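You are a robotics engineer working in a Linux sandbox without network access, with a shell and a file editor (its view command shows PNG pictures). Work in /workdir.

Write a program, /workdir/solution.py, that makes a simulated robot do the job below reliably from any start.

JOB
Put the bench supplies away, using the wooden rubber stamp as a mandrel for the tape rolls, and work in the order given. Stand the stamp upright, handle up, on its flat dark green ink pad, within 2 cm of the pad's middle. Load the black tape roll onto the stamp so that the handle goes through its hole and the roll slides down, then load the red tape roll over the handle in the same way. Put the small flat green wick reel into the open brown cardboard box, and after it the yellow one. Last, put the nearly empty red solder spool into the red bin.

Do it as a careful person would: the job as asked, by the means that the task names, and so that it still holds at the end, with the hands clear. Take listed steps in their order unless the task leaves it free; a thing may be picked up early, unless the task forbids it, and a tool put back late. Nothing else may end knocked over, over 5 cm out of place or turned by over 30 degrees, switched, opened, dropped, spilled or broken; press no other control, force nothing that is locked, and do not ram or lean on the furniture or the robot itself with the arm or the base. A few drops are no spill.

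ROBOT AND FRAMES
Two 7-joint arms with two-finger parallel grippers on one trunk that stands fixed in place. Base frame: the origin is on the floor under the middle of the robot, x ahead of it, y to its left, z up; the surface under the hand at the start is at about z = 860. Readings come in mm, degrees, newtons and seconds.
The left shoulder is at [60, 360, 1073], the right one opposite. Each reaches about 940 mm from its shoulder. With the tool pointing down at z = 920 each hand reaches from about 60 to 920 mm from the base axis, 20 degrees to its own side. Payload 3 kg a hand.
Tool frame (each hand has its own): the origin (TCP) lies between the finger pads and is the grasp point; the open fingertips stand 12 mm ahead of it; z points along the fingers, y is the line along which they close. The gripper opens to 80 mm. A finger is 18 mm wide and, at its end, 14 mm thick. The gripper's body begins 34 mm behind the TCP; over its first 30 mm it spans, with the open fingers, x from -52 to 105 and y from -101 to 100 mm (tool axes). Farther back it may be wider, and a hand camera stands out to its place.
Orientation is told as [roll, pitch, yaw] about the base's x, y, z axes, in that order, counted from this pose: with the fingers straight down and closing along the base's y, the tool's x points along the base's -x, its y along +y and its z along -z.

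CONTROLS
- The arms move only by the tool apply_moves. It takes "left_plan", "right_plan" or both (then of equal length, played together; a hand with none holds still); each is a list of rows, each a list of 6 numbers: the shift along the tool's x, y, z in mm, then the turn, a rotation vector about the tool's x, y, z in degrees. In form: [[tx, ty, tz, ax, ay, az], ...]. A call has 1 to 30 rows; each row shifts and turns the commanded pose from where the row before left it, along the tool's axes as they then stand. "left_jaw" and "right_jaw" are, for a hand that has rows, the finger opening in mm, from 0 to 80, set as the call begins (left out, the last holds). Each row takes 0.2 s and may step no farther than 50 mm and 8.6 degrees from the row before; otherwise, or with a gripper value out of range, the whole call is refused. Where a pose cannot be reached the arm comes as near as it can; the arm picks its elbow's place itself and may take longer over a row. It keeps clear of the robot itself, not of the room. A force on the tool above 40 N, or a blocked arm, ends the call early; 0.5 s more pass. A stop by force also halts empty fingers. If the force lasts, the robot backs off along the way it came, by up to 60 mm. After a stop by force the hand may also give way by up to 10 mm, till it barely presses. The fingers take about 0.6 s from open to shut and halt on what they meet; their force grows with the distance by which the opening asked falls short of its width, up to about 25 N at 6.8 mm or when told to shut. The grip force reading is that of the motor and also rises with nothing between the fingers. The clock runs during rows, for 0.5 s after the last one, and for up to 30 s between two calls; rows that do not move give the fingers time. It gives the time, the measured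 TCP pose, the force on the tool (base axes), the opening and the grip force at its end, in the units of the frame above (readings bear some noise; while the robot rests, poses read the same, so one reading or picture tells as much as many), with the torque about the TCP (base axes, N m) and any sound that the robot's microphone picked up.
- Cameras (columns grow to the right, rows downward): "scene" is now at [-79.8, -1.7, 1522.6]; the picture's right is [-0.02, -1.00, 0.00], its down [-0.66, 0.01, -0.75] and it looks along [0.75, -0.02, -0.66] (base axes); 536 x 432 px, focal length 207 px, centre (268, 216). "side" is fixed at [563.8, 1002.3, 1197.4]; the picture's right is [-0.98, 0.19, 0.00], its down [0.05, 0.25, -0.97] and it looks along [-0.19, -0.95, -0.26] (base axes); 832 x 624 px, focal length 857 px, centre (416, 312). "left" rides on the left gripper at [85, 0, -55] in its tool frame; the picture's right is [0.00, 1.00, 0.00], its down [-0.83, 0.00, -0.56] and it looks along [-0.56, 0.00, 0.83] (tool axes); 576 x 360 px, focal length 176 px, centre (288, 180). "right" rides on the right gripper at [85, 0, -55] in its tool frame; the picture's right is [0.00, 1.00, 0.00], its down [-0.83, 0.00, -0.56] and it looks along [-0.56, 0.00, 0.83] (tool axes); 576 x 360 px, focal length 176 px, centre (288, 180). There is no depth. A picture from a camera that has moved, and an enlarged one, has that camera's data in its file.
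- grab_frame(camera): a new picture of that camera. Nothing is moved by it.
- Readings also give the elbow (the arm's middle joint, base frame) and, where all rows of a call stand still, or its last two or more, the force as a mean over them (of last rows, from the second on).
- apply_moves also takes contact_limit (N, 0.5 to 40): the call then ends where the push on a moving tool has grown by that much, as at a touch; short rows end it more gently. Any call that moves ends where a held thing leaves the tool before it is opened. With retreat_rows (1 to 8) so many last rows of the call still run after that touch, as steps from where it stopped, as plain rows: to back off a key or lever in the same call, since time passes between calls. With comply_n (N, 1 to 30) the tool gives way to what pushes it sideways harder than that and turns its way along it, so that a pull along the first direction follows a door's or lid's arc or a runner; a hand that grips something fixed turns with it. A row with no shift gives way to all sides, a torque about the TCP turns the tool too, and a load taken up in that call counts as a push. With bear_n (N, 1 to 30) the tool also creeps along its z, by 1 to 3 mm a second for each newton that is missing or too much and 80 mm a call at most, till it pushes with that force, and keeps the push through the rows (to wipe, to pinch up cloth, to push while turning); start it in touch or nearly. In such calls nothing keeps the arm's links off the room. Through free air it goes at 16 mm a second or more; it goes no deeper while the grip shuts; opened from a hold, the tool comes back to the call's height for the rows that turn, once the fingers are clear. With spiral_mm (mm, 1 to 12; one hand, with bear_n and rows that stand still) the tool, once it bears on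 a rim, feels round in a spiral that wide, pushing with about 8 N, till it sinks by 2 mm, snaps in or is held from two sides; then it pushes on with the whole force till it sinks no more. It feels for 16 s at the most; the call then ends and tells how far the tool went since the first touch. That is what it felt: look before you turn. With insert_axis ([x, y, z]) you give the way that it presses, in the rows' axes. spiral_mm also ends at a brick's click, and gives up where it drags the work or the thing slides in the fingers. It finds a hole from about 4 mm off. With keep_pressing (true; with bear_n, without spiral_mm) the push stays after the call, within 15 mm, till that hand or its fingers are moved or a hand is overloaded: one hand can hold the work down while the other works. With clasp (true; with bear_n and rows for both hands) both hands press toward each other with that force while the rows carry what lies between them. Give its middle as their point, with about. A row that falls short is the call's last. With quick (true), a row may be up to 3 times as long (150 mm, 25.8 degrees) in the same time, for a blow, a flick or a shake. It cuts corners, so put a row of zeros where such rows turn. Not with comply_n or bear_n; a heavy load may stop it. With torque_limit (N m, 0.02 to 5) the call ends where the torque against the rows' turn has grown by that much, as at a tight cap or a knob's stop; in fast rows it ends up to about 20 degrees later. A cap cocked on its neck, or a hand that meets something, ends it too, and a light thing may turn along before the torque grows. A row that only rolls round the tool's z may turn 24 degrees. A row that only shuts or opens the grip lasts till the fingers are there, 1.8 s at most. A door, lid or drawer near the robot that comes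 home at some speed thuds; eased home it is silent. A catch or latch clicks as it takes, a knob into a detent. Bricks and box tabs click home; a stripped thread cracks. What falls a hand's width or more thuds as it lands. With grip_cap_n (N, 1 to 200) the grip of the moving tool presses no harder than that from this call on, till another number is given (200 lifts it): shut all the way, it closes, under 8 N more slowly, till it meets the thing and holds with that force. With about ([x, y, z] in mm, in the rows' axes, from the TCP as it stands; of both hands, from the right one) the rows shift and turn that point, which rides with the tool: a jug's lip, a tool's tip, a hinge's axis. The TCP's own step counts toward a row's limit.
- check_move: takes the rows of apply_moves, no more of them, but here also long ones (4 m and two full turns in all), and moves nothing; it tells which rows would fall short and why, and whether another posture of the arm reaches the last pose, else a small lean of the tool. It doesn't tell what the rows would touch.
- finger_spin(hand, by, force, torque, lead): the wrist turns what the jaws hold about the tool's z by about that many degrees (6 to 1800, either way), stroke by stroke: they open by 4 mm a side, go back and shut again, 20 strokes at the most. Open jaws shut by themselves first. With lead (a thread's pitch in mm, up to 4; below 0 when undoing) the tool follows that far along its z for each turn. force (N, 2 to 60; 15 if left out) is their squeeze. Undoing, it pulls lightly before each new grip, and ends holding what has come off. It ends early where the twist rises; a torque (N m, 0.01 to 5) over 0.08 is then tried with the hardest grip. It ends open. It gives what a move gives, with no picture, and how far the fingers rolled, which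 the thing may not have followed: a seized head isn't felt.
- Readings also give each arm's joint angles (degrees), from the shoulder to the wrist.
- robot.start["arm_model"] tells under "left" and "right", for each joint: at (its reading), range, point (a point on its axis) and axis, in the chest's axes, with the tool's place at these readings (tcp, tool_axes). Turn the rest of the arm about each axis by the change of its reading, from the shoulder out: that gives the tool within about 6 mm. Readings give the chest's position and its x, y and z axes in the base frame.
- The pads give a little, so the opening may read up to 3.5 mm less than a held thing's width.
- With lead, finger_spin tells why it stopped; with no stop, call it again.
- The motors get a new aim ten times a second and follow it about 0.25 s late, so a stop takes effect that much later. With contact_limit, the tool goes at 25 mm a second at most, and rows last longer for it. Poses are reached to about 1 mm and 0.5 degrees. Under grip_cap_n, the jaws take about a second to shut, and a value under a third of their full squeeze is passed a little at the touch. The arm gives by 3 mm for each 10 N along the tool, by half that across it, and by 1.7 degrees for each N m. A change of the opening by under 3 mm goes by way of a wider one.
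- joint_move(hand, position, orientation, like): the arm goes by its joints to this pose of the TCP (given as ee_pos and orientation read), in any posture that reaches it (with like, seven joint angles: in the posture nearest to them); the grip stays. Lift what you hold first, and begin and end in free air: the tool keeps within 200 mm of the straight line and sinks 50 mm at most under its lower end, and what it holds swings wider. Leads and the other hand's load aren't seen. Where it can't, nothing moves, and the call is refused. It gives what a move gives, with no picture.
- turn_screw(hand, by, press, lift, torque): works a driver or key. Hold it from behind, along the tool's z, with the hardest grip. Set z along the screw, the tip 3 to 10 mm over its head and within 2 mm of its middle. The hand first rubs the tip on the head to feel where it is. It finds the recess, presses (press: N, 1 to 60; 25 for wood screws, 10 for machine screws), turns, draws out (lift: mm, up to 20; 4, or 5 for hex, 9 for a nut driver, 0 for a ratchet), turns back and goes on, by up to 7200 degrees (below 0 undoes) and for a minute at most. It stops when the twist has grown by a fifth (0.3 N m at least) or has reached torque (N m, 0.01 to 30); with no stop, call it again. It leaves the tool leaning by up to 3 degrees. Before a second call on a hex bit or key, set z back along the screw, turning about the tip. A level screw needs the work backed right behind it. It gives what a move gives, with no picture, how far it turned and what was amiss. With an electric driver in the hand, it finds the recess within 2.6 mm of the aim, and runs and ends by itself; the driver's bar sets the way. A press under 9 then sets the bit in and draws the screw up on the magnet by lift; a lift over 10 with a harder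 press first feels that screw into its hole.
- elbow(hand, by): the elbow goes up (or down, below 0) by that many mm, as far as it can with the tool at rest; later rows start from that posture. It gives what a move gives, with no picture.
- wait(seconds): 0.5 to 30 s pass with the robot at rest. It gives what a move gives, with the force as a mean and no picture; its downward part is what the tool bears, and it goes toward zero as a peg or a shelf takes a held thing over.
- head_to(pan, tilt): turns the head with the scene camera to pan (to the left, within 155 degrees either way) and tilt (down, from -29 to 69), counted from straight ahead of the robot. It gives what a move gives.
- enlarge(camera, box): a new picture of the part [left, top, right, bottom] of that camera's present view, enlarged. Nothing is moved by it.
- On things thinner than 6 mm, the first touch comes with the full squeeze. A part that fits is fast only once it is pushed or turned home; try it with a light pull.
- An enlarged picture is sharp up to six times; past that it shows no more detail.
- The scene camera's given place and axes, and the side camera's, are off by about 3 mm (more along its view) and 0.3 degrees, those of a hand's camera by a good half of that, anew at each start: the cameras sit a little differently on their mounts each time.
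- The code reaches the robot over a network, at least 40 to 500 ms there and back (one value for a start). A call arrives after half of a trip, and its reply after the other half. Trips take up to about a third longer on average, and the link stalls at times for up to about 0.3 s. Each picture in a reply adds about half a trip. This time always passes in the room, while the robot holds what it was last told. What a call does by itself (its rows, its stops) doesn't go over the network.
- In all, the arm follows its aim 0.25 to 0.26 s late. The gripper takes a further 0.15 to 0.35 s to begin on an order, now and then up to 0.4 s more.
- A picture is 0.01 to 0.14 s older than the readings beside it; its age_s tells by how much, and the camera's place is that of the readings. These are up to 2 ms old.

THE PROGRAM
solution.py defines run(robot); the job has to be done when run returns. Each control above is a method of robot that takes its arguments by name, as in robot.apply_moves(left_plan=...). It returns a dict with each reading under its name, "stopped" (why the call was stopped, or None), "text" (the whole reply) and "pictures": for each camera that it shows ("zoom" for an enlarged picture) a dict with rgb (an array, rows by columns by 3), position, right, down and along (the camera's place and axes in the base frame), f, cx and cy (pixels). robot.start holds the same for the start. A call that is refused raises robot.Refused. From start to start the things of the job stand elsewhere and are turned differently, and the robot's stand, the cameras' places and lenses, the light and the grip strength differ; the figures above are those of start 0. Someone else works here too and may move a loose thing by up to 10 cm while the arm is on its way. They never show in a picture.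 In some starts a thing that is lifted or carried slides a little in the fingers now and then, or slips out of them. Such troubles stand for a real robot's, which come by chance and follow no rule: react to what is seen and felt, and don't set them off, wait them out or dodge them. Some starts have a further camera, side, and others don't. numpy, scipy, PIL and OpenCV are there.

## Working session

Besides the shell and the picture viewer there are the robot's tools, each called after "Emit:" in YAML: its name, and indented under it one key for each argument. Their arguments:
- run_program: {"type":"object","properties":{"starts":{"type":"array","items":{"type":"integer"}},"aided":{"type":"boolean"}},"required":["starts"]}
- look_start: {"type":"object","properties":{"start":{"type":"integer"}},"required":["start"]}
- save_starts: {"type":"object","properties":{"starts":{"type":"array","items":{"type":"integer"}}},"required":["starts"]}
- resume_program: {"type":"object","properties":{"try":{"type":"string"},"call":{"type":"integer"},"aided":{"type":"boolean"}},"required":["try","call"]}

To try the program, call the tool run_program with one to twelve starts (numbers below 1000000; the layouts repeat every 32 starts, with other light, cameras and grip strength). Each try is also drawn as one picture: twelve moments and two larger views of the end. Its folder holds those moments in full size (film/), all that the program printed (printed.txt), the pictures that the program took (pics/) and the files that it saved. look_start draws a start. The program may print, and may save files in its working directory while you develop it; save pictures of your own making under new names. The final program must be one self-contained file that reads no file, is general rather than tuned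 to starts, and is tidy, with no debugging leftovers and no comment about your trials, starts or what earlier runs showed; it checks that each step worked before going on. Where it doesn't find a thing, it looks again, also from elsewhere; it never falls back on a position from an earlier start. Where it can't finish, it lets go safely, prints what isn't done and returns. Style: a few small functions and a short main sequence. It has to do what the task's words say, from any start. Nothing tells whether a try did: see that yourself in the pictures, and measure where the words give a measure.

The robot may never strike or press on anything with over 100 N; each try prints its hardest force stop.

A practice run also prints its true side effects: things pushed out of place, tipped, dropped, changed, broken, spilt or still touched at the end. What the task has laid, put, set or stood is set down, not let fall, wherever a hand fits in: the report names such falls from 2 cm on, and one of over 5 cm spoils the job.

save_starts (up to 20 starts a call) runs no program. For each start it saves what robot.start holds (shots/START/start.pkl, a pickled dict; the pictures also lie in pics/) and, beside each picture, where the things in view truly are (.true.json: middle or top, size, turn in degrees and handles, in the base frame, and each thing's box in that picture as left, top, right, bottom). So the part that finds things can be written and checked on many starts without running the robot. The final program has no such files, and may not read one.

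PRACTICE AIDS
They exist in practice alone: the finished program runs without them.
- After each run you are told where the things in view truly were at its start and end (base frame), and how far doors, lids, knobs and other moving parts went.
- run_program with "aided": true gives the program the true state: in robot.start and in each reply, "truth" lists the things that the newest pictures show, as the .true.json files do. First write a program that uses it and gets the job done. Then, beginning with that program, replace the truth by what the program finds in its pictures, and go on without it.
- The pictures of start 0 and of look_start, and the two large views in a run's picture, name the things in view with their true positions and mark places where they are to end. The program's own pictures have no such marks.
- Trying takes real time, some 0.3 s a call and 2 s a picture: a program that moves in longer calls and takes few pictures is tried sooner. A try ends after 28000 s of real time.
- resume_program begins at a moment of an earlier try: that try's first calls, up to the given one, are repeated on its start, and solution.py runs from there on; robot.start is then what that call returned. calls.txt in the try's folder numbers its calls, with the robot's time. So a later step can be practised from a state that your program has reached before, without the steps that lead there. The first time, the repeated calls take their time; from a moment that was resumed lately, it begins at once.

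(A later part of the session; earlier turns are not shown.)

View /workdir/dev/m1.png

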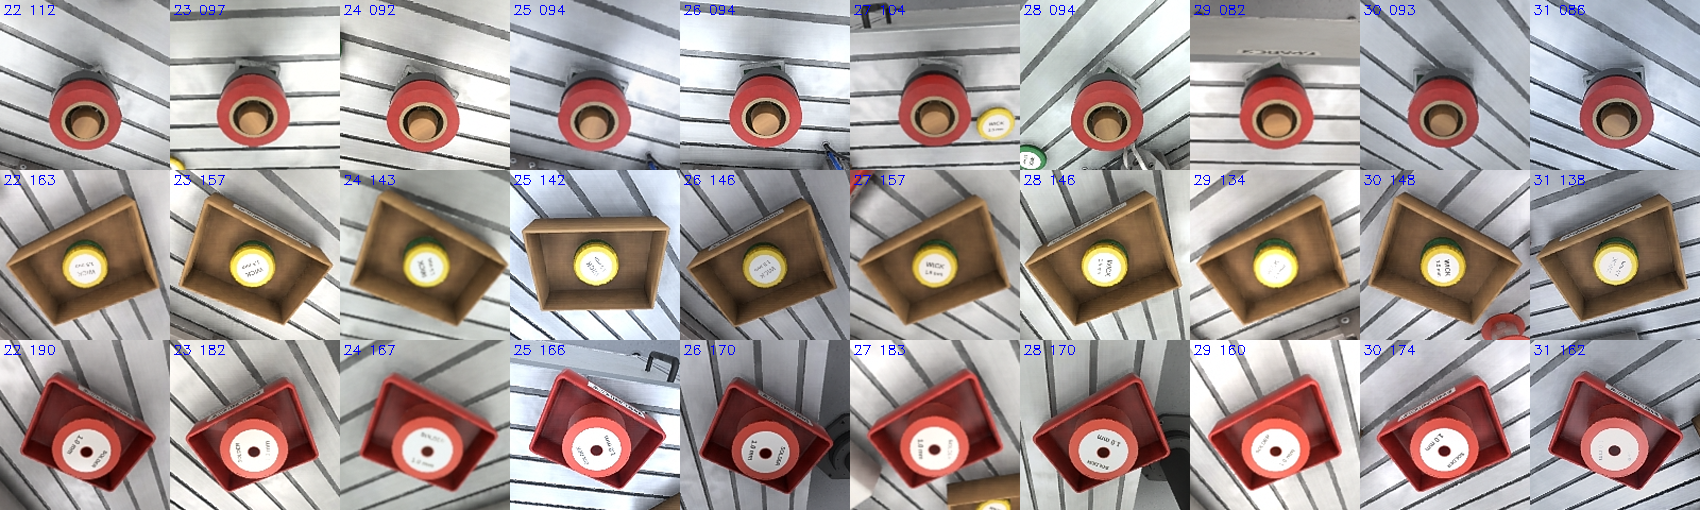

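View /workdir/dev/m2.png

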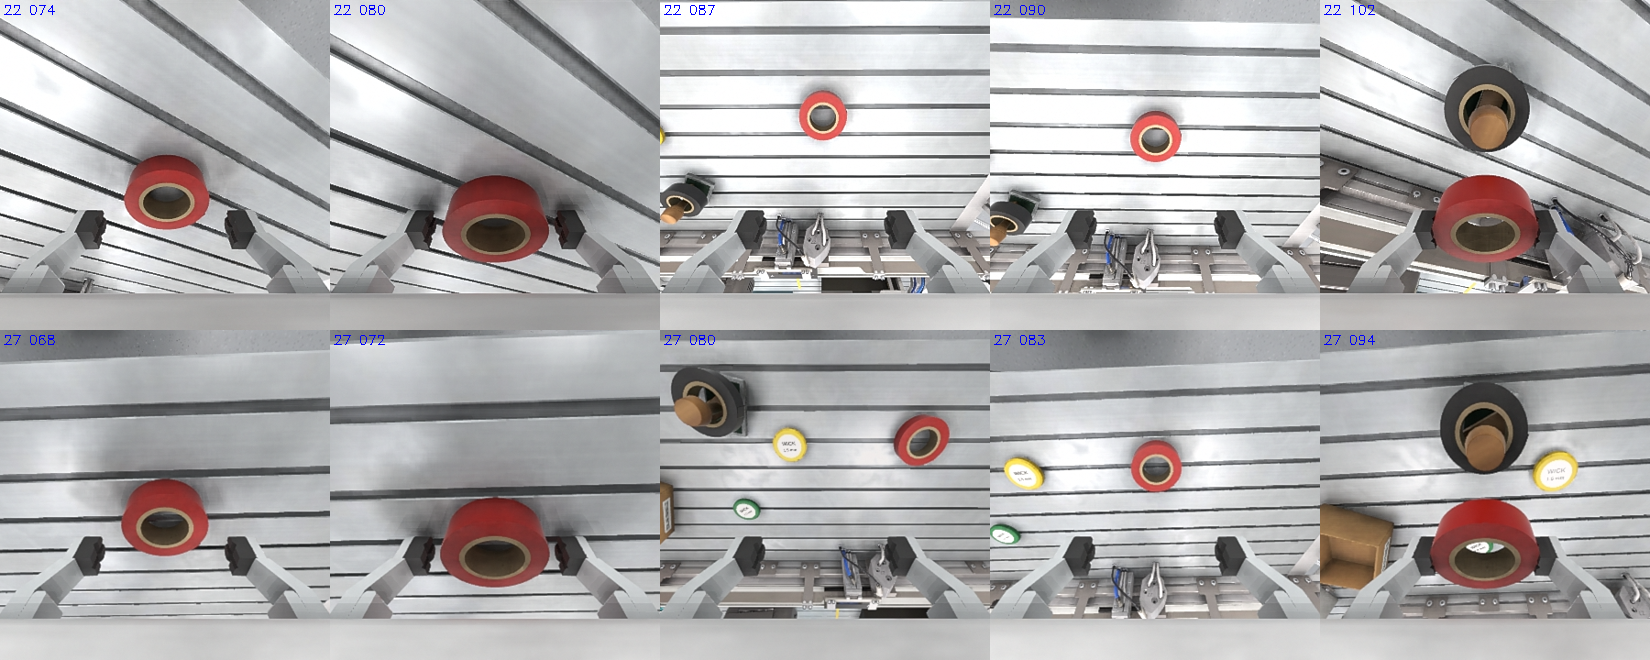

